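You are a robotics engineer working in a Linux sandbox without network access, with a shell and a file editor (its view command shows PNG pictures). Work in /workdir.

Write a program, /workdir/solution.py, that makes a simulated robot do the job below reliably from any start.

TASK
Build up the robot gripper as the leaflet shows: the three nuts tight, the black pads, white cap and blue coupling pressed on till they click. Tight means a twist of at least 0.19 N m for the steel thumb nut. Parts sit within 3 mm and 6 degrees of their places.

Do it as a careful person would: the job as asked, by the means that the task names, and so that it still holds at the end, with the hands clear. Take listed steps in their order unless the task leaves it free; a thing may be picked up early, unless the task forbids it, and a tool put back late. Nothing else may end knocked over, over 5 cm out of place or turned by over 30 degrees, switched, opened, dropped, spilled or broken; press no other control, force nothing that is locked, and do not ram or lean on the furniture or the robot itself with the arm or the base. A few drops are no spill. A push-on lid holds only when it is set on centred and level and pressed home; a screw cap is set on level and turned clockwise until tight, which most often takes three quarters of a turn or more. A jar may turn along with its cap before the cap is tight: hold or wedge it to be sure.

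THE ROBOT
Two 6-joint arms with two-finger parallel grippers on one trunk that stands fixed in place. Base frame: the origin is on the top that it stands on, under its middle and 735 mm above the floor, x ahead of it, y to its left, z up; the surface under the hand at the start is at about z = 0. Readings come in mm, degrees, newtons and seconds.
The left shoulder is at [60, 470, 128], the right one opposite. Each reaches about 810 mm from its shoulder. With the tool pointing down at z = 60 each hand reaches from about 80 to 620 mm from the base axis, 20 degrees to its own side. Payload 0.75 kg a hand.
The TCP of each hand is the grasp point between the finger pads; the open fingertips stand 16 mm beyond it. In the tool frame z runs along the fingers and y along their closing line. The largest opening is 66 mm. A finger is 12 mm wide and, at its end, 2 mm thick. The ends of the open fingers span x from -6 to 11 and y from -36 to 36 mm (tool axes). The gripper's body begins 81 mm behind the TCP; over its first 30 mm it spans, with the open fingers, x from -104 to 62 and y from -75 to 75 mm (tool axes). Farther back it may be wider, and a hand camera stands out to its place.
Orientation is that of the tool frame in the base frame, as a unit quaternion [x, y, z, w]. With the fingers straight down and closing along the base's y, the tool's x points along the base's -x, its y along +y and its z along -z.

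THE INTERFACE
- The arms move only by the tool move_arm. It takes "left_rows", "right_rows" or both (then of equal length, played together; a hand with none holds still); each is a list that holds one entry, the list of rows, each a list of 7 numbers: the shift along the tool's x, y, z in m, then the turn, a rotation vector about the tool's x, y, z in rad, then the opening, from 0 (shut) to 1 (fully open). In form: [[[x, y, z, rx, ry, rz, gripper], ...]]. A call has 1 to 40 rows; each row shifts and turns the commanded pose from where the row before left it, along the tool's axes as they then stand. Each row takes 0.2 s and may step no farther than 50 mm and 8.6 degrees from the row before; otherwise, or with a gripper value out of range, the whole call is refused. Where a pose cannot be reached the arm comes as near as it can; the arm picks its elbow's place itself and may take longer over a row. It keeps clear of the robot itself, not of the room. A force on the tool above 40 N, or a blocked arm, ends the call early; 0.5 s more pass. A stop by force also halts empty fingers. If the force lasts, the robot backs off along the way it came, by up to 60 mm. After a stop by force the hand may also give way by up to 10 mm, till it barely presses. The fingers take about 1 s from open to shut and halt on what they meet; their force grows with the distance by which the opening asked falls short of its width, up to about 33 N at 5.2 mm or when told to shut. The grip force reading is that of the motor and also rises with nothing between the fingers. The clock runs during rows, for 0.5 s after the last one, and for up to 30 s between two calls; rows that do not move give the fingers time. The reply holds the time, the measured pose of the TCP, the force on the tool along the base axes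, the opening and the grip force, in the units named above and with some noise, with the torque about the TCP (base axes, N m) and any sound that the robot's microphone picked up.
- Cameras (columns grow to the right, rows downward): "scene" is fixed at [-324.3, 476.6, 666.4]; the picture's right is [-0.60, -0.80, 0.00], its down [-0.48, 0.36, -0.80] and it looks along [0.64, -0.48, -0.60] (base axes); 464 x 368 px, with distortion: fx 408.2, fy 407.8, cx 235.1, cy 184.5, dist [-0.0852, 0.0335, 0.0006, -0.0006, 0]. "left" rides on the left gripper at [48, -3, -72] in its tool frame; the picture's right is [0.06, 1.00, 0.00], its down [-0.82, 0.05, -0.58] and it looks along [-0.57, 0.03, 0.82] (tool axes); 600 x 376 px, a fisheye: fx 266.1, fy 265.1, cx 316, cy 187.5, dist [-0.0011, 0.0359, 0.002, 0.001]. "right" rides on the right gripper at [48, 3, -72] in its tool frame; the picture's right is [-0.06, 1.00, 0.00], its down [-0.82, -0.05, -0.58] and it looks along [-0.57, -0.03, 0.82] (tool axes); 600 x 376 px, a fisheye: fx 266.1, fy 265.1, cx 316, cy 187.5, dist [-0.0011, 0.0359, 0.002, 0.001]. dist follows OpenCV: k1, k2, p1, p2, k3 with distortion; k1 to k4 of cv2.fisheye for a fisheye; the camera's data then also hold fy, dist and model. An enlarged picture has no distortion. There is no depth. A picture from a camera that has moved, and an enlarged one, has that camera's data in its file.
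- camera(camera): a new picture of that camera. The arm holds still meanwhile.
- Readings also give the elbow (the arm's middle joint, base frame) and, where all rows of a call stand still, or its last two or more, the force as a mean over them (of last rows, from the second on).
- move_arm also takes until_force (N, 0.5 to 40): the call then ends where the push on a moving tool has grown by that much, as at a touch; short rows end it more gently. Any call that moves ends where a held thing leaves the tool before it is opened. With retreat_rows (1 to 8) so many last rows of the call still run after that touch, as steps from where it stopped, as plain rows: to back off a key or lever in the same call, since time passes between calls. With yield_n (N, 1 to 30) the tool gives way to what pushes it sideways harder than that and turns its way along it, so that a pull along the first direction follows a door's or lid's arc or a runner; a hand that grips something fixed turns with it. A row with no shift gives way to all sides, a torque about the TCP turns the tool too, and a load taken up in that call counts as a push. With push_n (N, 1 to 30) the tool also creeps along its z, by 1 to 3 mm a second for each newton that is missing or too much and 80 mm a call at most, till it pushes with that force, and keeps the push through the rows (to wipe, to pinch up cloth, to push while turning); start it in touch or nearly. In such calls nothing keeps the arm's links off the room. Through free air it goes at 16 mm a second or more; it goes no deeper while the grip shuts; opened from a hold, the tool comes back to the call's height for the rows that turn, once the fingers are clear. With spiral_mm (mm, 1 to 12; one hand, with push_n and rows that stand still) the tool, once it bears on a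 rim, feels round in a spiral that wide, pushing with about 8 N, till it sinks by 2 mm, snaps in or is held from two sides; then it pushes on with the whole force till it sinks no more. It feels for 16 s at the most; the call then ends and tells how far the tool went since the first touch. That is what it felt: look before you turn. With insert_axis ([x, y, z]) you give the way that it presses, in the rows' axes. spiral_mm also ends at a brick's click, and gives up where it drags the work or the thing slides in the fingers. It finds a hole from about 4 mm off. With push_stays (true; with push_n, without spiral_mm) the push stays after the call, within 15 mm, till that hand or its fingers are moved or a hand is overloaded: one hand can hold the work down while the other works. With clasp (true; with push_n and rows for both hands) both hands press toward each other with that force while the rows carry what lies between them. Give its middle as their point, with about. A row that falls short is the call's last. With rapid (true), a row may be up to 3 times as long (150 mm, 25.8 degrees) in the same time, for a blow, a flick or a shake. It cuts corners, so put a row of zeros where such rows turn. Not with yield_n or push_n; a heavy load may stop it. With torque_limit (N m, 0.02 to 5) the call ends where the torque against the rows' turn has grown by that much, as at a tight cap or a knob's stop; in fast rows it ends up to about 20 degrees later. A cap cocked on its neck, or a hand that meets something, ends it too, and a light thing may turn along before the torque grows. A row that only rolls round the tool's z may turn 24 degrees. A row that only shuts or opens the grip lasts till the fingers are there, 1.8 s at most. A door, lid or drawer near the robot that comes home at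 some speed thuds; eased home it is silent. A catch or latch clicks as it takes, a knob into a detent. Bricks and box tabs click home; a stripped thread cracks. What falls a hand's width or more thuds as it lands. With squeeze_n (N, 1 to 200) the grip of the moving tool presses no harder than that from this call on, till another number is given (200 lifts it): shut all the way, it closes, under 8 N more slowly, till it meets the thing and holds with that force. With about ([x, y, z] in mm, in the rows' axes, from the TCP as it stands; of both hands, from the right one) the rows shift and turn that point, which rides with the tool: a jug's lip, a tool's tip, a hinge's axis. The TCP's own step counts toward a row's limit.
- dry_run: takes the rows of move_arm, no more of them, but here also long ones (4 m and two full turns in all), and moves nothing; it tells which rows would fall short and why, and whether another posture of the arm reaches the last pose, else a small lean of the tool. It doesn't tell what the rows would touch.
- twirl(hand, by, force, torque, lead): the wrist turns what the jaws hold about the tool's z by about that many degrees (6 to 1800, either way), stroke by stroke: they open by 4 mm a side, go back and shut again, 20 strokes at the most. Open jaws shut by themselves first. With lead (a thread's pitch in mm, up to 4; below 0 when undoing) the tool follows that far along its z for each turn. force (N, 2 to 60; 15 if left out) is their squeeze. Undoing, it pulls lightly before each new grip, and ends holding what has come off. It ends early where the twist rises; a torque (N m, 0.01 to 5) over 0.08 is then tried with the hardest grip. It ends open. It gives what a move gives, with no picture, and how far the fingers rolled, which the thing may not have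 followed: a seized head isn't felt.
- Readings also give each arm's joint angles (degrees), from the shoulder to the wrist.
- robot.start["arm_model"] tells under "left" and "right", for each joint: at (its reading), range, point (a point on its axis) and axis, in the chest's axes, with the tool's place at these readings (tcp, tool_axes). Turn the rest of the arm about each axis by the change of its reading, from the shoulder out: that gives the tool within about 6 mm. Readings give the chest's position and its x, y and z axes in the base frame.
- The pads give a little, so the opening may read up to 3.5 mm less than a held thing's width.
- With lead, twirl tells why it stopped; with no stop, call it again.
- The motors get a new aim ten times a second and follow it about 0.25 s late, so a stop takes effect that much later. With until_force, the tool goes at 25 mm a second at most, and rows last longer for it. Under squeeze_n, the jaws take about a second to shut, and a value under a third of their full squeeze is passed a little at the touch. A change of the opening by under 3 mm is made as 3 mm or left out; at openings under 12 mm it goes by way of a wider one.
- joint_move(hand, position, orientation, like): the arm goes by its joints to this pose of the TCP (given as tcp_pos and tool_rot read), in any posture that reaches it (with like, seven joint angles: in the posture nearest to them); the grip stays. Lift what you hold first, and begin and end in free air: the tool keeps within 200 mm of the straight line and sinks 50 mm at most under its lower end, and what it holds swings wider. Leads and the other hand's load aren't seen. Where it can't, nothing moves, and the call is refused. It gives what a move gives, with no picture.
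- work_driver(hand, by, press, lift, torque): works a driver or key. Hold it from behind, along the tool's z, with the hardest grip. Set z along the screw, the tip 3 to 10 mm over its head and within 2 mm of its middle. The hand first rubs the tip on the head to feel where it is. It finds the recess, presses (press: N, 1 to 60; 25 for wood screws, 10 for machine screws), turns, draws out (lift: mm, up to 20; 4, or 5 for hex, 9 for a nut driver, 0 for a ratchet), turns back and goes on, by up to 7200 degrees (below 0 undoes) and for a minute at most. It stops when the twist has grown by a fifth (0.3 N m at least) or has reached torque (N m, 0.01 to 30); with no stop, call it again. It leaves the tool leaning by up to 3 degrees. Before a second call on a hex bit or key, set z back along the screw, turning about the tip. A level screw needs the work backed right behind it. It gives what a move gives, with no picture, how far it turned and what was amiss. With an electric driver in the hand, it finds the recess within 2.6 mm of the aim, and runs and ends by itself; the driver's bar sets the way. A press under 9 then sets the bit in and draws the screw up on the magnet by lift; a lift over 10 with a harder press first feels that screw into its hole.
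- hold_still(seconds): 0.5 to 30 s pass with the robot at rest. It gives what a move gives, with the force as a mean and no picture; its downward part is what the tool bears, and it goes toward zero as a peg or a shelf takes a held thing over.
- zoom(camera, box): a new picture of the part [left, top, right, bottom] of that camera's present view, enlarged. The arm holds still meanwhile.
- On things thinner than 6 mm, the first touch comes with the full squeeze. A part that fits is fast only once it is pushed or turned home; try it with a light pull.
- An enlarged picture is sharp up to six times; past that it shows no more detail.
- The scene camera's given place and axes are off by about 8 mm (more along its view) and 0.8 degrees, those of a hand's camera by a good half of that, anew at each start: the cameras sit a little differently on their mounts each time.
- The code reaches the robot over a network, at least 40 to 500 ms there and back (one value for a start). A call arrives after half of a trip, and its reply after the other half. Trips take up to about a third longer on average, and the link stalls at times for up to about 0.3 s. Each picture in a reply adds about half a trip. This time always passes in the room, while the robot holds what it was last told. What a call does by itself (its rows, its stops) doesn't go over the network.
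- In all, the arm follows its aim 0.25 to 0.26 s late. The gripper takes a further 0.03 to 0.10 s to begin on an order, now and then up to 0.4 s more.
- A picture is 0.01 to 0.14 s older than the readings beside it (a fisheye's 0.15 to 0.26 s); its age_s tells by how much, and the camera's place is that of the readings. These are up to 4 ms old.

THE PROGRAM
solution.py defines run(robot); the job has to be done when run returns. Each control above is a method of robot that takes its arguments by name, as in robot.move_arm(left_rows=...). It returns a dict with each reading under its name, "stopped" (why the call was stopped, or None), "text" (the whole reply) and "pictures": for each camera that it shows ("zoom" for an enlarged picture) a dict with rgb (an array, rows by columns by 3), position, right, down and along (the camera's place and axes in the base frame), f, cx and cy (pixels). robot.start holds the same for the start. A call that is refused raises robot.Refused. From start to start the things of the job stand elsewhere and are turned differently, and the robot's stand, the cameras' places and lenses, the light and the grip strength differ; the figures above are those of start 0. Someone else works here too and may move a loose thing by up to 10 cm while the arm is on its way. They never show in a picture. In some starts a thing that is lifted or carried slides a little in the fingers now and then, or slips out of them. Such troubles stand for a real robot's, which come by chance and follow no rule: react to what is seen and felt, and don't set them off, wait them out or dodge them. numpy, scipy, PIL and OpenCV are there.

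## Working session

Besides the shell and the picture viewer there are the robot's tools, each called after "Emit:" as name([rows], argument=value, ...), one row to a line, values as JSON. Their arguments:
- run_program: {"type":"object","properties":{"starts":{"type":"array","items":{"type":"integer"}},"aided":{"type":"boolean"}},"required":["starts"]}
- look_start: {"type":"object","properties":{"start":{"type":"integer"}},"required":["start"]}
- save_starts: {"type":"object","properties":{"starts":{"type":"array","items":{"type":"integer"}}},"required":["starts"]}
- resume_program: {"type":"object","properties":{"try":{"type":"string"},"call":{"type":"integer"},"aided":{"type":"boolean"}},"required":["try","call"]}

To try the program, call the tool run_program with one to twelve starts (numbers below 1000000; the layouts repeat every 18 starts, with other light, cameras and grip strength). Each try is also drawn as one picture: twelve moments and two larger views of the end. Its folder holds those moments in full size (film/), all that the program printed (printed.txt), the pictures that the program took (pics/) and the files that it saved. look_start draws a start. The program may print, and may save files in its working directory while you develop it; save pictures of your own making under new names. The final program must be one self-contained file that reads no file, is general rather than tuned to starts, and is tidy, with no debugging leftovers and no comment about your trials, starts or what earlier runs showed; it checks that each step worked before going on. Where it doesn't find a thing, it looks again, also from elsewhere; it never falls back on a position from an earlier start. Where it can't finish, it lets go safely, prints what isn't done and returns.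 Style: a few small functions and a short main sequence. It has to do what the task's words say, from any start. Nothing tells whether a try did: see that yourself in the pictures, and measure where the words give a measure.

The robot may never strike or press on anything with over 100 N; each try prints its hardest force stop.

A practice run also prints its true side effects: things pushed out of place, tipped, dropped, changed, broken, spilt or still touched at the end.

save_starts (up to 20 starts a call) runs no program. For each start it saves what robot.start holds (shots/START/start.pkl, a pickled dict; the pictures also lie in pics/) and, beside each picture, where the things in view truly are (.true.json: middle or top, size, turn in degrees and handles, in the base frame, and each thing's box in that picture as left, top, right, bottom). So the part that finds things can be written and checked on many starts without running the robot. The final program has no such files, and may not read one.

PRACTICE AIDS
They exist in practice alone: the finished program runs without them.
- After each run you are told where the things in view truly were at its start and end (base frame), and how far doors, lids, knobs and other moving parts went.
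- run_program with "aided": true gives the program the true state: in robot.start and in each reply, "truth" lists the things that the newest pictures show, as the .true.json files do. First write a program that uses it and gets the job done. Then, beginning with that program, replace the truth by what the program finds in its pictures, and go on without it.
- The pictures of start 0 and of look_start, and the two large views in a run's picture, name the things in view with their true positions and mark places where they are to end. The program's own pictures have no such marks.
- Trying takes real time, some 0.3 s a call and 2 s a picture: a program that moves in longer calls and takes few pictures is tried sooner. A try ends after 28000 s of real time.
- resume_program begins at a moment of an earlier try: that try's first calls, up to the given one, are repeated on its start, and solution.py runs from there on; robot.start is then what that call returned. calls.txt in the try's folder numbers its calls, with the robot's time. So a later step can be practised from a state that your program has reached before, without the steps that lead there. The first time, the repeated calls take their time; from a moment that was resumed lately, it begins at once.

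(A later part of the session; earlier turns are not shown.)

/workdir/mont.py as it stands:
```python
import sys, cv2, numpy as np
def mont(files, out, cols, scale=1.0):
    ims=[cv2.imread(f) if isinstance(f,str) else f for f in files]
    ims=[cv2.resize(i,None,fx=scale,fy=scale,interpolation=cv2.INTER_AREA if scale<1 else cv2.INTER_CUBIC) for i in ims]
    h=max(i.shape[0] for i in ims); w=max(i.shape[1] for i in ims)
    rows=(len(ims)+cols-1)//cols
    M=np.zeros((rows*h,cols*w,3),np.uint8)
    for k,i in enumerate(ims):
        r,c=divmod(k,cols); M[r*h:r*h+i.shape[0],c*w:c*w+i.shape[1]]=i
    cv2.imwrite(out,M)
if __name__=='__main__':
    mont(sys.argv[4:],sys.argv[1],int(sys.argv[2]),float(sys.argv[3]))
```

```bash
cd /workdir && cat src/g_scene.py src/h_calib.py
```

```text
# ---------------------------------------------------------------- what stands on the table

class Thing:
    def __init__(self, shape, pose, kind=None, loose=False):
        self.shape, self.pose, self.kind, self.loose, self.score = shape, pose, kind, loose, 0.0


class Scene:
    """The things that are known, and the ways of an arm among them."""

    def __init__(self, arms):
        stand = Shape().drum(50, 0, 62).block((-22, 22), (-22, 22), (0, 700), ry(-12))
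        foot = Shape().drum(78, 0, 190).drum(112, 0, 22)
        self.fixtures = [Thing(stand, np.eye(4))] + [Thing(foot, shift(*shoulder(side)[:2])) for side in SIGN]
        self.arms, self.busy, self.body, self.things, self.built = arms, None, None, [], {}

    def gaps(self, points, but=(), most=40.0):
        """Per point: how far it is from the nearest thing, if that is no farther than most."""
        gaps = np.full(len(points), most)
        for thing in self.fixtures + self.things:
            near = np.linalg.norm(points - thing.pose[:3, 3], axis=1) < thing.shape.radius + most
            if thing not in but and near.any():
                gaps[near] = np.minimum(gaps[near], thing.shape.gaps(apply(inv(thing.pose), points[near])))
        return gaps

    def room_for(self, tool, width, but=(), floor=1.0):
        """The least that is left to spare between the gripper and any thing, or floor times that to the table."""
        points, needs = skin(round(width))
        points = apply(tool, points)
        over = floor * (points[:, 2] - needs).min()
        return over if over < 0 else min(over, (self.gaps(points, but) - needs).min())

    def go(self, arm, goal, load=None):
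        """Take an arm to a posture, with the other one parked out of its way."""
        for other in self.arms:
            if other is not arm and effort(other.joints, PARKED) > 30:
                self.travel(other, PARKED)
        self.busy = arm
        return self.travel(arm, goal, load)

    def travel(self, arm, goal, load=None):
        """Take an arm to a posture, over whatever lies between; load holds points of what it carries."""
        ends = [forward(arm.side, q) for q in (arm.joints, goal)]

        def spare(q):
            tool = forward(arm.side, q)
            room = min(self.room_for(tool, width) for width in {arm.width, max(arm.opening, arm.width * (load is not None))})
            if load is not None:
                room = min(room, self.gaps(apply(tool, load)).min(), apply(tool, load)[:, 2].min())
            return room - min(22, 0.4 * min(distance(tool, end) for end in ends) - 1)

        best = None
        for height in (0, 80, 110, 140, 170, 210, 260, 320):
            via = [raised(arm.side, q, max(height - end[2, 3], 0)) for q, end in zip((arm.joints, goal), ends)]
            stops = [arm.joints, *via, goal]
            worst = min(map(spare, sweep(arm.side, stops, 12) or [goal]))
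            if best is None or worst > best[0] + 1:
                best = worst, stops
            if worst >= 0:
                break
        path = sweep(arm.side, best[1]) or [goal]
        before = path[-2] if len(path) > 1 else arm.joints
        stopped = arm.follow([(arm.joints * 2 + path[0]) / 3, *path[:-1], (before + goal * 2) / 3, goal, goal])
        arm.learn(0.7)
        return stopped


PARKED = np.array([5.0, -25, 110, 0, 95, 0])
DOWN = ry(180)  # the tool pointing straight down
SIGHT = 14.0  # the camera sees best along a line this far off the tool's axis


def viewing_pose(arm, point, far, yaw, lean):
    """The tool pose that shows a point from that far, along a line that leans from the vertical."""
    tool = rz(yaw) @ ry(lean + SIGHT) @ DOWN
    sight = apply(tool @ ry(-SIGHT), [0, 0, far])
    return shift(*(point - sight - apply(tool, arm.mount[:3, 3]))) @ tool


def effort(a, b):
    return np.abs((a - b) * [2, 1, 1, 0.5, 0.5, 0.25]).sum()


def vantage(scene, arm, point, far, leans=(0, -15, 15, -30, 30), yaws=range(0, 360, 20)):
    """The cost and the posture of the handiest view of a point, or None."""
    options = []
    for yaw, lean in itertools.product(yaws, leans):
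        q = inverse(arm.side, viewing_pose(arm, point, far, yaw, lean))
        if within_limits(q):
            options.append((effort(q, arm.joints) + 8 * abs(lean) + abs(q[3]), q))
    options.sort(key=lambda option: option[0])
    return next((o for o in options if scene.room_for(forward(arm.side, o[1]), FULL) > 18), None)


# ---------------------------------------------------------------- colours

def hues(view):
    """Per pixel: how red and how yellow it is, whatever its brightness."""
    tone = np.log(cv2.GaussianBlur(view.rgb.astype(np.float32), (0, 0), 1.3) + 6)
    return tone[..., :2] - tone[..., 1:]


def silhouette(view, solids, grow=0):
    """The pixels that (shape, pose) pairs cover."""
    mask = np.zeros(view.rgb.shape[:2], np.uint8)
    for shape, pose in solids:
        for corners in shape.corners:
            local = apply(inv(view.pose) @ pose, corners)
            if local[:, 2].min() > 1:
                pixels = (view.centre + view.f * local[:, :2] / local[:, 2:]).clip(-3e4, 3e4)
                cv2.fillConvexPoly(mask, cv2.convexHull(pixels.astype(np.int32)), 1)
    return cv2.dilate(mask, cv2.getStructuringElement(cv2.MORPH_ELLIPSE, (2 * grow + 1,) * 2)) > 0


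def learn_wood(arm, views):
    """The table's hue in this arm's camera is the commonest warm one."""
    found = np.vstack([hues(view)[::8, ::8].reshape(-1, 2) for view in views if view.arm is arm])
    arm.wood = np.median(found[found.sum(1) > np.percentile(found.sum(1), 25)], axis=0)


def colours(view):
    """Per pixel: its colour, told from the table's."""
    if "colours" not in view.cache:
        off = hues(view) - view.arm.wood
        hidden = silhouette(view, view.screens[:1], 6)
        plain = (np.abs(off).max(2) < 0.07) & ~hidden
        if plain.mean() > 0.1:
            off -= np.median(off[plain], axis=0)
        red, yellow = off[..., 0], off[..., 1]
        view.cache["colours"] = np.select(
            [hidden, red > 0.3 + np.maximum(yellow, 0), (red < -0.25) & (yellow > -0.1), yellow > 0.16,
             red + yellow < -0.75, 0.6 * red + yellow < -0.14, (red > 0.1) & (yellow > -0.05)],
            [HIDDEN, RED, OTHER, GOLD, BLUE, GREY, CORK], WOOD).astype(np.uint8)
    return view.cache["colours"]


CELL = 4.0
GRID = np.stack(np.meshgrid(np.arange(-60, 700, CELL), np.arange(-600, 600, CELL), indexing="ij"), -1)


def colours_at(views, height):
    """Per view and per cell of the grid at that height: the colour seen there."""
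    points = np.dstack([GRID, np.full(GRID.shape[:2], height)])
    return np.array([cv2.remap(colours(view), view.project(points).astype(np.float32), None, cv2.INTER_NEAREST,
                               borderValue=HIDDEN) for view in views])


# ---------------------------------------------------------------- the body, and calibrating on it

def find_body(scene, views):
    """Look for a grey disc with table round it, and fit the body there."""
    seen = colours_at(views, TOP)
    grey = ((seen == GREY).sum(0) / np.maximum((seen != HIDDEN).sum(0), 1)).astype(np.float32)
    radius = np.hypot(*np.mgrid[-30:31, -30:31]) * CELL
    disc, ring = radius < 72, (radius > 92) & (radius < 115)
    score = cv2.filter2D(grey, -1, disc / disc.sum() - ring / ring.sum()) + 1e-3 * (seen != HIDDEN).any(0)
    for thing in scene.fixtures:
        score[np.linalg.norm(GRID - thing.pose[:2, 3], axis=2) < 150] = -1
    middle = np.r_[GRID.reshape(-1, 2)[score.argmax()], TOP]
    scene.body = Thing(body_shape(), shift(*middle))
    scene.things.append(scene.body)
    for arm in sorted(scene.arms, key=lambda arm: arm is not views[-1].arm):
        for far in (230, 280):
            way = vantage(scene, arm, middle, far)
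            if way:
                scene.go(arm, way[1])
                view = arm.look(middle, 105)
                tries = [fit([view], scene.body.shape, shift(*middle) @ rz(yaw), [12, 12, 8, 2, 2, 12]) for yaw in range(0, 120, 30)]
                pose = max(tries, key=lambda t: t[1])[0]
                pose, score = max((fit([view], scene.body.shape, pose @ rz(yaw), [1] * 6) for yaw in (0, 120, 240)), key=lambda t: t[1])[:2]
                if score > 0.6:
                    scene.body.pose = shift(*pose[:2, 3], TOP) @ rz(yaw_of(pose))
                    return True
    scene.things.remove(scene.body)
    return False


ERROR_SIZES = np.array([1.2, 0.6, 0.6, 3.0, 2.5, 3.0, 4, 4, 8, 0.6, 0.6, 0.6])
SIGHTINGS = ((0, 0, 200), (70, 25, 170), (140, 0, 170), (140, -35, 200), (50, -35, 170), (-50, -35, 200),
             (-140, -30, 170), (-140, 10, 220), (-70, 25, 190), (0, 20, 160))  # heading, lean, distance


def adjust(scene, sightings, tips):
    """Find the arms' errors and the body's pose that suit all sightings of the body and of the fingertips."""
    def misfit(x):
        body = inv(shift(*x[:3]) @ rz(x[3]))
        errors = dict(zip(scene.arms, x[4:].reshape(2, 12)))
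        gaps = [six_of(body @ forward(arm.side, read + errors[arm][:6]) @ MOUNT[arm.side] @ nudge(errors[arm][6:]) @ seen)
                * [3, 3, 3, 7, 7, 7] for arm, read, seen in sightings]
        gaps += [six_of(MOUNT[arm.side] @ nudge(errors[arm][6:]) @ seen) * [3, 3, 3, 0, 0, 2] for arm, seen in tips]
        return np.r_[np.ravel(gaps), (x[2] - TOP) / 0.5, x[4:] / np.tile(ERROR_SIZES, 2)]

    x = np.r_[scene.body.pose[:3, 3], yaw_of(scene.body.pose), np.ravel([arm.errors for arm in scene.arms])]
    x = least_squares(misfit, least_squares(misfit, x, max_nfev=4).x, loss="soft_l1", f_scale=2, max_nfev=6).x
    scene.body.pose = shift(*x[:3]) @ rz(x[3])
    for arm, errors in zip(scene.arms, x[4:].reshape(2, 12)):
        arm.errors = errors


def calibrate(scene):
    """Let each hand's camera look at the body from all round; tells whether both have seen enough of it."""
    sightings, tips = [], []
    for arm in sorted(scene.arms, key=lambda arm: arm is not scene.busy):
        count = 0
        for heading, lean, far in SIGHTINGS:
            middle = scene.body.pose[:3, 3]
            outward = np.degrees(np.arctan2(*(middle - shoulder(arm.side))[1::-1]))
            way = vantage(scene, arm, middle, far, [lean, lean * 0.7, lean - 12], outward + heading + np.array([0, -15, 15]))
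            if way:
                scene.go(arm, way[1])
                view = arm.look(middle, 90)
                sigma = np.array([12, 12, 12, 3.5, 3.5, 3.5]) / (1, 1.7, 2.5, 3.5, 5)[min(count, 4)]
                pose, score, _ = max((fit([view], scene.body.shape, scene.body.pose, sigma * k) for k in (0.4, 1)), key=lambda t: t[1])
                say('calib', arm.side, heading, lean, six_of(inv(scene.body.pose) @ pose), round(score, 2))  # DEV
                if score > 0.65:
                    count += 1
                    sightings.append((arm, view.read, inv(view.pose) @ pose))
                    view.screens = []
                    pose, score, _ = fit([view], fingertips(view.width), view.tool, [1, 1, 1.5, 0.05, 0.05, 0.5])
                    if count > 3 and score > 0.75:
                        tips.append((arm, inv(view.pose) @ pose))
                    adjust(scene, sightings, tips)
        say('errors', arm.side, arm.errors, six_of(scene.body.pose))  # DEV
        if count < 4:
            return False
    return True


def survey(scene, offset=0.0):
    """Views of the whole table within reach, from above."""
    views = []
    for arm in sorted(scene.arms, key=lambda arm: arm is not scene.busy):
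        spots = ((290, 420), (470, 420), (480, 250), (280, 255), (100, 260), (110, 85), (280, 85), (450, 80))
        for x, y in spots[::-1 if scene.busy is arm else 1]:
            point = np.array([x + offset, offset / 2 - SIGN[arm.side] * y, 0])
            way = vantage(scene, arm, point, 350)
            if way:
                scene.go(arm, way[1])
                views.append(arm.look(point, 150))
    return views
```

```bash
cd /workdir && cat src/i_find.py src/j_plan.py
```

```text
# ---------------------------------------------------------------- finding the parts

LEAFLET = 420.0  # its width
SURE = 0.68  # a likeness that needs no second opinion
NEAR = 230.0  # a view from nearer than this overrules the earlier ones


def patches(mask):
    count, labels = cv2.connectedComponents(mask.astype(np.uint8))
    return [labels == k for k in range(1, count)]


def morph(mask, how, *size):
    return cv2.morphologyEx(np.uint8(mask), how, np.ones((size[0], size[-1]))) > 0


def mark_boards(scene, views):
    """Note the cork boards, and whatever stands on one that is not the kit's own."""
    seen = colours_at(views, 15)
    share = np.isin(seen, (CORK, GOLD, RED, BLUE)).sum(0) / np.maximum((seen != HIDDEN).sum(0), 1)
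    for patch in patches(morph(share > 0.3, cv2.MORPH_OPEN, 3)):
        if (patch & (seen == CORK).any(0)).sum() * CELL ** 2 > 3000:
            middle, size, angle = cv2.minAreaRect(GRID[patch].astype(np.float32))
            pose = shift(*middle) @ rz(angle + 90 * (size[0] > size[1]))
            view = min(views, key=lambda view: np.linalg.norm(view.project([*middle, 15]) - view.centre))
            found, score, _ = max((fit([view], cork_shape(), pose @ rz(half), [7, 7, 1, 0.3, 0.3, 4]) for half in (0, 180)),
                                  key=lambda t: t[1])
            laden = np.isin(seen, (GOLD, RED, BLUE)).any(0)[morph(patch, cv2.MORPH_ERODE, 7)].mean() > 0.1
            say('cork', middle, size, score, np.isin(seen, (GOLD, RED, BLUE)).any(0)[morph(patch, cv2.MORPH_ERODE, 7)].mean())  # DEV
            rough = Shape().block(*np.outer(np.sort(size) / 2 + 8, [-1, 1]), (0, 50 if laden else 17))
            scene.things.append(Thing(rough, pose) if laden or score < 0.55 else Thing(cork_shape(), found))


def mark_leaflets(scene, views):
    """Note the leaflets, which lean back from a line on the table."""
    seen = colours_at(views, 0)
    solid = (seen == GREY).any(0) & ((seen == WOOD).sum(0) <= (seen == GREY).sum(0) / 4)
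    solid[GRID[..., 0] < scene.body.pose[0, 3] + 130] = 0
    solid = morph(morph(solid, cv2.MORPH_CLOSE, 2), cv2.MORPH_OPEN, 9)
    for patch in patches(morph(solid, cv2.MORPH_DILATE, 9, 25)):
        columns = (patch & solid).any(0)
        xs, ys = GRID[(patch & solid).argmax(0), 0, 0][columns], GRID[0, columns, 1]
        front = xs < np.percentile(xs, 30) + 25
        if front.sum() > 12:
            ys, (slope, x) = ys[front], np.polyfit(ys[front], xs[front], 1)
            more = np.clip(LEAFLET - np.ptp(ys), 0, 50) + 4
            corners = [(x + slope * y + back, y, z) for y in (ys.min() - more, ys.max() + more)
                       for back, z in ((-6, 0), (125, 280), (220, 280), (220, 0))]
            scene.things.append(Thing(Shape().hull(corners), np.eye(4)))


def likeness(view, kind, pose, patch):
    """How well a part at that pose accounts for the edges, the colour and the shade of a patch."""
    inside = silhouette(view, [(kind.shape, pose)]) & ~view.hidden
    own = inside & (colours(view) == kind.colour)
    if own.sum() < max(20, kind.fill * inside.sum()):
        return 0.0
    table = morph(inside, cv2.MORPH_DILATE, 15) & ~inside & ~view.hidden
    shade = np.median(view.rgb[own]) / np.median(view.rgb[table]) if table.any() else kind.shade[0]
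    covered = morph(inside, cv2.MORPH_DILATE, 7)[patch].mean()
    view.last = round(own.sum() / inside.sum(), 2), round(float(shade), 2), round(float(covered), 2)  # DEV
    return match([view], kind.shape, pose) * (0.4 + 0.6 * covered) * (1 if kind.shade[0] <= shade <= kind.shade[1] else 0.6)


def on_table(kind, pose):
    """A frame under the part's middle, along the table."""
    return shift(*(pose @ kind.middle)[:2, 3])


def guesses(view, patch, kind, rest):
    """The likeliest few poses of a part that lies that way where a patch is, by its edges alone."""
    depth = cv2.distanceTransform(np.uint8(morph(patch, cv2.MORPH_CLOSE, 15)), cv2.DIST_L2, 3)
    seeds = np.array([np.argwhere(patch).mean(0), np.argwhere(depth > 0.9 * depth.max())[0]])[:, ::-1]
    spots = view.on_plane(seeds, min(apply(rest, kind.points)[:, 2].max(), 20) * 0.7)[:, :2]
    steps = np.array([(x, y, 0) for x in range(-8, 9, 2) for y in range(-8, 9, 2)], float)
    blur = 3 if view.pose[2, 3] > NEAR else 6
    tries = []
    for spot in spots[:1 + (np.linalg.norm(spots[0] - spots[1]) > 8)]:
        for yaw in range(0, kind.period if abs(rest[2, 2]) > 0.9 else 360, 15):
            pose = shift(*spot) @ rz(yaw) @ rest
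            outline = Outline(view, kind.shape, pose)
            if len(outline.points) > 20:
                score = outline.support(np.c_[steps @ pose[:3, :3], 0 * steps], blur).mean(1)
                tries.append((score.max(), shift(*steps[score.argmax()]) @ pose))
    return sorted(tries, key=lambda t: -t[0])[:3]


def settle(view, patch, kind, pose, sigma):
    """The likeness, kind and pose of a part on the table, fitted from a guess."""
    pose = fit([view], kind.shape, pose, [sigma, sigma, 1.5, 0.4, 0.4, 5], on_table(kind, pose))[0]
    return likeness(view, kind, pose, patch), kind, pose


def identify(view, patch, hints, whole):
    """How surely a patch shows a part, its kind and its pose: as a known thing, else in the usual ways to lie, else in any."""
    shown = np.bincount(colours(view)[patch], minlength=8) / patch.sum()
    colour = next((c for c in (RED, BLUE, GOLD) if shown[c] > 0.25), GREY)
    patch = patch & (colours(view) == colour)
    found = [(0.0, None, None)] + [settle(view, patch, t.kind, t.pose, 4) for t in hints if t.kind.colour == colour]
    for rests, doubt in ((slice(1), 0.0), (slice(1, None), 0.08)):
        if whole and patch.sum() > 20 and max(t[0] for t in found) < SURE:
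            rough = [(likeness(view, kind, pose, patch) ** 0.3 * score, kind, pose) for kind in KINDS if kind.colour == colour
                     for rest in kind.rests[rests] for score, pose in guesses(view, patch, kind, rest)]
            fitted = [settle(view, patch, kind, pose, 1.5) for score, kind, pose in sorted(rough, key=lambda g: -g[0])[:4] if score]
            found += [(score - doubt, kind, pose) for score, kind, pose in fitted]
    best = max(found, key=lambda t: t[0])
    if best[1] in (JAW, FINGER, COUPLING, PAD):
        frame = on_table(*best[1:])
        best = max(best, settle(view, patch, best[1], frame @ rz(180) @ inv(frame) @ best[2], 3), key=lambda t: t[0])
    return best


def in_sight(view, thing):
    """The share of a thing's edges that nothing hides in a view."""
    screens, view.screens = view.screens, []
    whole = Outline(view, thing.shape, thing.pose, framed=False).seen.sum()
    view.screens = screens
    return Outline(view, thing.shape, thing.pose).seen.sum() / max(whole, 1)


def lump(outline):
    """Something unknown that stands on these points of the table."""
    middle = np.r_[outline.mean(0)[:2], 0]
    rim = cv2.convexHull((outline - middle)[:, :2].astype(np.float32))[:, 0]
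    return Thing(Shape().hull([(*(0.8 * p), z) for p in rim for z in (0, 20)]), shift(*middle), loose=True)


def sighted(scene, view):
    """The loose things that a view shows."""
    coloured = ~np.isin(colours(view), (WOOD, CORK, HIDDEN)) & ~view.hidden
    known = [(t, silhouette(view, [(t.shape, t.pose)], 4)) for t in scene.things if t.loose and t.kind]
    found = []
    for _ in range(3):
        taken = silhouette(view, [(t.shape, t.pose) for t in found], round(2.5 * view.f / view.pose[2, 3]))
        for patch in patches(morph(coloured & ~taken, cv2.MORPH_CLOSE, 5)):
            outline = view.on_plane(np.argwhere(patch)[:, ::-1], 10)
            area = patch.sum() * (np.linalg.norm(outline[0] - view.pose[:3, 3]) / view.f) ** 2
            if not 35 < area < 5000 or outline[:, 0].mean() < 0:
                continue
            whole = patch[2:-2, 2:-2].sum() == patch.sum()
            score, kind, pose = identify(view, patch, [t for t, covered in known if covered[patch].mean() > 0.2], whole)
            thing = Thing(kind.shape, pose, kind, True) if score > 0.5 else None
            if kind: say('   patch', view.n, outline.mean(0)[:2].round(), round(area), kind and kind.name, round(score, 2), thing and round(in_sight(view, thing), 2), kind and likeness(view, kind, pose, patch) and view.last)  # DEV
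            if thing and in_sight(view, thing) > 0.5 and not any(clash(thing, other) for other in found):
                thing.score = score * min(1.0, 0.1 + in_sight(view, thing))
                found.append(thing)
            elif area > 120 and whole and not morph(patch, cv2.MORPH_DILATE, 5)[view.hidden | taken].any():
                found.append(lump(outline))
            else:
                coloured &= ~patch
    return found


def clash(a, b):
    """Whether two things would stand in the same place."""
    return distance(a.pose, b.pose) < 60 and any(
        p.shape.gaps(apply(inv(p.pose) @ q.pose, [c.mean(0) for c in q.shape.corners])).min() < 1 for p, q in ((a, b), (b, a)))


def take_in(scene, view):
    """Bring the list of loose things up to date with a view; gives those that it shows."""
    view.screens = view.screens[:1] + [(t.shape, t.pose) for t in scene.fixtures + scene.things if not t.loose]
    view.hidden = silhouette(view, view.screens, 3)
    found = sighted(scene, view)
    for old in [thing for thing in scene.things if thing.loose]:
        near = distance(view.pose, old.pose) < NEAR
        rivals = [new for new in found if clash(new, old) or new.kind and new.kind is old.kind
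                  and distance(new.pose @ new.kind.middle, old.pose @ new.kind.middle) < 9.5]
        covered = silhouette(view, [(old.shape, old.pose)])
        clear = covered[3:-3, 3:-3].sum() == covered.sum() > 0 and view.hidden[covered].mean() < 0.15
        if old.kind and old.kind.colour == GREY and clear and (colours(view)[covered] == GOLD).mean() > 0.5:
            old.kind, old.score = None, 1.0
        if rivals and max(new.score for new in rivals) < old.score - 0.25 * near:
            found = [new for new in found if new not in rivals]
        elif rivals or clear and (near or (colours(view)[covered] == WOOD).mean() > 0.9):
            scene.things.remove(old)
    scene.things += found
    return found


# ---------------------------------------------------------------- choosing arms and grasps

Stand = collections.namedtuple("Stand", "cost part opening")  # the part's pose, and how wide the fingers open there
Plan = collections.namedtuple("Plan", "cost arm grasp take put")
HOVER = 10.0  # how far over its entry a held part is first looked at


def strain(arm, tools, lift):
    """Per tool pose: what its tilt and the arm's posture cost, there and that much higher."""
    tilt = np.degrees(np.arccos(np.clip(-tools[:, 2, 2], -1, 1)))
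    roll = np.degrees(np.arcsin(np.minimum(np.abs(tools[:, 2, 1]), 1)))
    cost = np.where((tilt < 78) & (roll < 32), 0.5 * tilt + np.maximum(tilt - 35, 0) + 1.5 * roll, np.inf)
    fit_ = np.isfinite(cost)
    for q in (inverse(arm.side, shift(z=height) @ tools[fit_]) for height in (0, lift)):
        spare = np.minimum(q - LOWEST, HIGHEST - q).min(1)
        cost[fit_] += np.where(spare > 0, 0.06 * np.abs(q[:, 3]) + 0.01 * np.abs(q[:, 5]) + np.maximum(10 - spare, 0), np.inf)
    return cost


def best_stand(scene, arm, grasp, parts, lift, budget, but):
    """The cheapest of these poses of a part at which an arm can open that grasp, or None."""
    tools = parts @ grasp.tool
    costs, best = strain(arm, tools, lift), None
    for k in np.argsort(costs):
        if costs[k] >= budget:
            break
        room, opening = -np.inf, None
        for gap in (6, 4, 2.5, 1.8):
            width = min(grasp.width + 2 * gap, FULL)
            found = min(scene.room_for(tools[k], width, but, floor=20), (width - grasp.width) / 2 - 1)
            if found > room:
                room, opening = found, width
            if room > gap - 3 or room < -6:
                break
        cost = costs[k] + 12 * max(3.5 - room, 0) + 60 * max(0.8 - room, 0)
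        if room > -0.5 and cost < budget:
            budget, best = cost, Stand(cost, parts[k], opening)
    return best


def plan(scene, thing, goals, lift, arms, upright=False, budget=420.0):
    """The cheapest way to take a loose part and put it at one of the goals in one grasp, or None."""
    kind, starts, best = thing.kind, thing.pose @ thing.kind.alike, None
    grasps = [g for g in kind.grasps if not upright or g.tool[2, 2] < -0.999]
    bounds = [(g.cost + strain(arm, starts @ g.tool, 25).min(), arm, g) for arm in arms for g in grasps]
    bounds = [(cost, strain(arm, goals @ g.tool, lift).min(), arm, g) for cost, arm, g in bounds if cost < budget]
    for first, second, arm, grasp in sorted(bounds, key=lambda b: b[0] + b[1]):
        if first + second >= budget - 1:
            break
        take = best_stand(scene, arm, grasp, starts, 25, budget - grasp.cost - second, ())
        put = take and best_stand(scene, arm, grasp, goals, lift, budget - grasp.cost - take.cost, [thing])
        if put:
            budget = grasp.cost + take.cost + put.cost
            best = Plan(budget, arm, grasp, take, put)
    return best


def seat_pose(scene, seat):
    """Where a part belongs, going by the part that it sits on as that was seen."""
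    hosts = {DOWEL: JAW, FINGER: JAW, NUT: JAW, PAD: FINGER}
    host = next((s for s in SEATS if s.kind is hosts.get(seat.kind) and s.slot == seat.slot), None)
    return scene.body.pose @ (scene.built[host.name] @ inv(host.pose) @ seat.pose if host else seat.pose)


def plan_seating(scene, thing, seat, arms):
    return plan(scene, thing, seat_pose(scene, seat) @ seat.kind.turns, seat.entry + HOVER, arms, seat.kind is NUT)
```

```bash
cd /workdir && cat src/k_handle.py devlib.py; ls runs; ls runs/018_start0 | head -50
```

```text
# ---------------------------------------------------------------- taking and putting

def middle_of(thing):
    return (thing.pose @ thing.kind.middle if thing.kind else thing.pose)[:3, 3]


def backed(scene, arm, tool, backs):
    """The posture that stands back from a tool pose by the first of these distances that is in reach and free."""
    for back in backs:
        for away in (tool @ shift(z=-back), shift(z=0.7 * back) @ tool @ shift(z=-0.3 * back)):
            q = inverse(arm.side, away)
            q = q if within_limits(q) else raised(arm.side, inverse(arm.side, tool), back)
            if scene.room_for(forward(arm.side, q), arm.opening) > 0.1 * back:
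                return q
    return raised(arm.side, inverse(arm.side, tool), backs[0])


def sight_again(scene, arm, thing, radius):
    """Look at a loose part; gives it as it is seen now, or None."""
    seen = take_in(scene, arm.look(middle_of(thing), radius))
    seen = [t for t in seen if t.kind is thing.kind and np.linalg.norm(middle_of(t) - middle_of(thing)) < 25]
    return min(seen, key=lambda t: np.linalg.norm(middle_of(t) - middle_of(thing)), default=None)


def like(thing, pose):
    """Of the poses that are the same for a part, the one nearest to a given one."""
    return max(thing.pose @ thing.kind.alike, key=lambda p: (p[:3, :3] * pose[:3, :3]).sum())


def follow_part(thing, pose):
    """A pose of a part, brought up to date with where it is seen; a round one keeps its turn."""
    new = like(thing, pose)
    return new @ rz(yaw_of(inv(new) @ pose)) if thing.kind.period < 120 else new


def approach(scene, thing, way, planner):
    """Bring the open fingers close to a part, looking and planning anew on the way; gives the part and the plan."""
    arm = way.arm
    for _ in range(4):
        tool = way.take.part @ way.grasp.tool
        arm.opening = way.take.opening
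        scene.go(arm, backed(scene, arm, tool, (65, 50, 35)))
        thing = sight_again(scene, arm, thing, thing.kind.shape.radius + 35)
        way = thing and planner(thing, [arm])
        if not way:
            return None, None
        moved = six_of(inv(tool) @ way.take.part @ way.grasp.tool)
        say('    seen', thing.kind.name, round(thing.score, 2), middle_of(thing), 'moved', moved, describe(way))  # DEV
        if np.linalg.norm(moved[:3]) < 15 and np.linalg.norm(moved[3:]) < 35:
            return thing, way
    return None, None


def lift_out(scene, arm, load):
    """Lift what is held from among its neighbours."""
    ways = [shift(x, y, 26) for x, y in [(0, 0)] + [(7 * np.cos(a), 7 * np.sin(a)) for a in np.arange(8) * np.pi / 4]]
    ways = [w for w in ways if within_limits(inverse(arm.side, w @ arm.pose))] or ways
    best = max(ways, key=lambda w: min(scene.gaps(apply(w @ arm.pose, load)).min(), scene.room_for(w @ arm.pose, arm.width), 5))
    arm.line(best @ forward(arm.side, arm.aimed), 8)


def pick(scene, thing, way):
    """Close the fingers on a part and lift it; gives its pose in the tool's frame, or None."""
    arm, kind, part, grasp = way.arm, thing.kind, way.take.part, way.grasp
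    arm.opening = way.take.opening
    tool = part @ grasp.tool
    clear = min(apply(part, kind.shape.corners[0])[:, 2].max() - (tool @ PINCH)[2, 3], 14) + 7
    arm.reach(shift(*(clear + 3) * upward(tool)) @ tool, 3, tries=2)
    thing = sight_again(scene, arm, thing, kind.shape.radius + 12)
    if not thing:
        return None
    say('    closer', round(thing.score, 2), six_of(inv(tool) @ follow_part(thing, part) @ grasp.tool))  # DEV
    part = follow_part(thing, part)
    tool = part @ grasp.tool
    arm.reach(shift(*clear * upward(tool)) @ tool, 0.8)
    arm.line(tool, 4)
    high = (arm.pose @ PINCH - tool @ PINCH)[2, 3]
    if high > 1.2:
        arm.line(shift(z=-min(high, 3)) @ tool, 4)
    held = inv(arm.pose) @ part
    arm.grip(0, squeeze_n=kind.squeeze)
    say('    shut', arm.width, 'of', grasp.width, arm.reply[arm.side + '_grasp_force'], 'held', six_of(held @ grasp.tool))  # DEV
    if not -4.5 < arm.width - grasp.width < 2:
        let_go(scene, arm, way.take.opening + 4, 30)
        return None
    scene.things.remove(thing)
    off = (held @ grasp.tool @ PINCH - PINCH)[:3, 3]
    held = shift(off[0], 0, off[2]) @ inv(grasp.tool)
    lift_out(scene, arm, apply(held, kind.points))
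    return held


def sight_held(view, kind, held):
    """The pose in the tool's frame of the part between the fingers, or None if it doesn't show there."""
    tries = [fit([view], kind.shape, view.tool @ held, sigma, view.tool @ PINCH)
             for sigma in ([0.8, 0.4, 0.8, 0.7, 2, 0.7], [4, 0.5, 4, 1.5, 10, 1.5])]
    pose, score, _ = tries[tries[1][1] > tries[0][1] + 0.04]
    say('    held', [(six_of(inv(PINCH) @ inv(view.tool) @ t[0] @ inv(held) @ PINCH), round(t[1], 2)) for t in tries])  # DEV
    return inv(view.tool) @ pose if score > 0.45 else None


def sight_body(scene, view):
    """Bring the body's pose up to date with a view; tells whether it shows."""
    body = scene.body
    level = shift(*body.pose[:2, 3], TOP) @ rz(yaw_of(body.pose))
    for size in (1, 4):
        pose, score, _ = fit([view], body.shape, level, np.array([1.5, 1.5, 1, 0.4, 0.4, 0.7]) * size)
        say('    body', six_of(inv(level) @ pose), round(score, 2))  # DEV
        if score > 0.5:
            body.pose = pose
            return True
    return False


def sight_both(scene, arm, seat, held):
    """One look at the held part and at the body; gives the part's pose in the tool's frame, or None."""
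    view = arm.look(((arm.pose @ held @ seat.kind.middle)[:3, 3] + seat_pose(scene, seat)[:3, 3]) / 2, 70)
    view.screens.append((seat.kind.shape, view.tool @ held))
    sight_body(scene, view)
    view.screens = view.screens[:1] + [(scene.body.shape, scene.body.pose)]
    return sight_held(view, seat.kind, held)


def tool_for(scene, seat, part, held, lift):
    """The tool pose that holds a part that far over its seat, turned about as in the plan."""
    goal = follow_part(Thing(None, seat_pose(scene, seat), seat.kind), part)
    return goal @ shift(z=lift) @ inv(held)


def offer(scene, arm, seat, part, held):
    """Bring a held part to just over its pin or hole, by sight; gives its pose in the tool's frame, or None."""
    for attempt in range(4):
        held = sight_both(scene, arm, seat, held)
        if held is None:
            return None
        off = six_of(inv(tool_for(scene, seat, part, held, seat.entry) @ held) @ arm.pose @ held)
        say('    off', off)  # DEV
        if attempt and np.hypot(*off[:2]) < 0.55 + 0.15 * attempt and np.linalg.norm(off[3:]) < 1.5:
            break
        arm.reach(tool_for(scene, seat, part, held, seat.entry + 3), 0.5, held)
    return held


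def height_over(scene, arm, seat, held):
    return (inv(seat_pose(scene, seat)) @ arm.pose @ held)[2, 3]


def lower(scene, arm, seat, held, lift):
    """Lower a held part straight into its seat, to that height; gives the height that it has reached."""
    down, start = -seat_pose(scene, seat)[:3, 2], forward(arm.side, arm.aimed)
    top = height_over(scene, arm, seat, held)
    for height in np.arange(seat.entry - 4, lift + 2, -6.0).tolist() + [lift]:
        arm.line(shift(*(top - height) * down) @ start, 2.5)
        say('    lower', round(height, 1), six_of(inv(seat_pose(scene, seat)) @ arm.pose @ held), arm.reply[arm.side + '_force'], arm.clicks)  # DEV
        if height_over(scene, arm, seat, held) > height + 4:
            break
    return height_over(scene, arm, seat, held)


def insert(scene, arm, seat, part, held):
    """Put a held part on its pin or in its hole; gives its pose in the tool's frame, or None."""
    scene.go(arm, inverse(arm.side, tool_for(scene, seat, part, held, seat.entry + HOVER)), apply(held, seat.kind.points))
    for attempt in range(6):
        held = offer(scene, arm, seat, part, held)
        if held is None or lower(scene, arm, seat, held, -1.5) < 2.5:
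            return held
        say('    BLOCKED')  # DEV
        arm.line(tool_for(scene, seat, part, held, seat.entry + HOVER), 6)
    return None


def let_go(scene, arm, opening, lift):
    """Ease off, open the fingers and lift them clear."""
    arm.grip(opening)
    arm.line(shift(*lift * upward(arm.pose)) @ forward(arm.side, arm.aimed), 8)


def inspect(scene, arm, seat):
    """Look at a seat; gives how well it shows its part, and that part's pose in the body's frame."""
    view = arm.look((seat_pose(scene, seat) @ seat.kind.middle)[:3, 3], 70)
    view.screens.append((seat.kind.shape, seat_pose(scene, seat)))
    sight_body(scene, view)
    view.screens = view.screens[:1] + [(scene.body.shape, scene.body.pose)]
    pose, score, _ = fit([view], seat.kind.shape, seat_pose(scene, seat), [0.5, 0.5, 3, 1, 1, 2])
    say('    inspect', six_of(inv(seat_pose(scene, seat)) @ pose), round(score, 2))  # DEV
    return score, inv(scene.body.pose) @ pose


def record(scene, seat, pose):
    """Note a part as built in; it stands level and at its seat's height."""
    scene.built[seat.name] = shift(*pose[:2, 3], seat.pose[2, 3]) @ rz(yaw_of(pose))
    scene.body.shape.join(seat.kind.shape, scene.built[seat.name])


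import pickle, sys, time, json, glob, os, re
for _f in sorted(glob.glob('/workdir/src/*.py')): exec(compile(open(_f).read(),_f,'exec'))
np.set_printoptions(precision=2, suppress=True, linewidth=200)
from mont import mont
_old=open('/workdir/devlib_old.py').read()
exec(_old[_old.index('def campose'):_old.index('def fingers')]); exec(_old[_old.index('def calib_shape'):_old.index('def cal_of')])
say=print
class FakeArm:
    mount=Arm.mount
    def __init__(s,side,errors=None,width=66): s.side=side; s.errors=np.zeros(12) if errors is None else errors; s.width=width
def rundir(run):
    return glob.glob(f'/workdir/runs/{run}')[0]
def views_of(run,shared=False,only=None):
    d=rundir(run); S=pickle.load(open(d+'/shots.pkl','rb')); files={int(os.path.basename(f).split('_')[0]):f for f in glob.glob(d+'/pics/*zoom.png')}
    order=sorted(files); arms={s:FakeArm(s) for s in SIGN}; out=[]
    for s,k in zip(S,order):
        if only is not None and s['n'] not in only: continue
        s['rgb']=cv2.imread(files[k])[:,:,::-1].copy()
        a=arms[s['side']] if shared else FakeArm(s['side'],s['errors']); a.wood=s.get('wood'); a.width=s['width']
        v=View(s,a); v.n=s['n']; out.append(v)
    return (out,arms) if shared else out
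def truth(start):
    d={}
    for c in('scene','left','right'):
        t=json.load(open(f'/workdir/shots/{start%18}/pics/000_{c}.true.json')); t=t['things'] if 'things' in t else t
        for x in t: d[(x['name'],tuple(x['centre']))]=x
    return list(d.values())
002_start1
003_start0
004_start0
005_start0
006_start0
007_start0
007_start1
007_start3
008_start0
009_start0
009_start1
010_start1
011_start0
012_start0
012_start5
013_start11
013_start13
013_start16
013_start2
013_start4
013_start7
013_start8
014_start0
015_start0
016_start0
017_start0
018_start0
calls.txt
ck_0.pkl
ck_0h.pkl
ck_1.pkl
ck_1h.pkl
ck_2.pkl
ck_2h.pkl
ck_3.pkl
ck_3h.pkl
ck_4.pkl
ck_4h.pkl
ck_5.pkl
ck_5h.pkl
ck_6.pkl
ck_6h.pkl
ck_7.pkl
ck_7h.pkl
ck_8.pkl
ck_8h.pkl
ck_9.pkl
film
film.png
log.txt
pics
printed.txt
shots.pkl
solution.py
```

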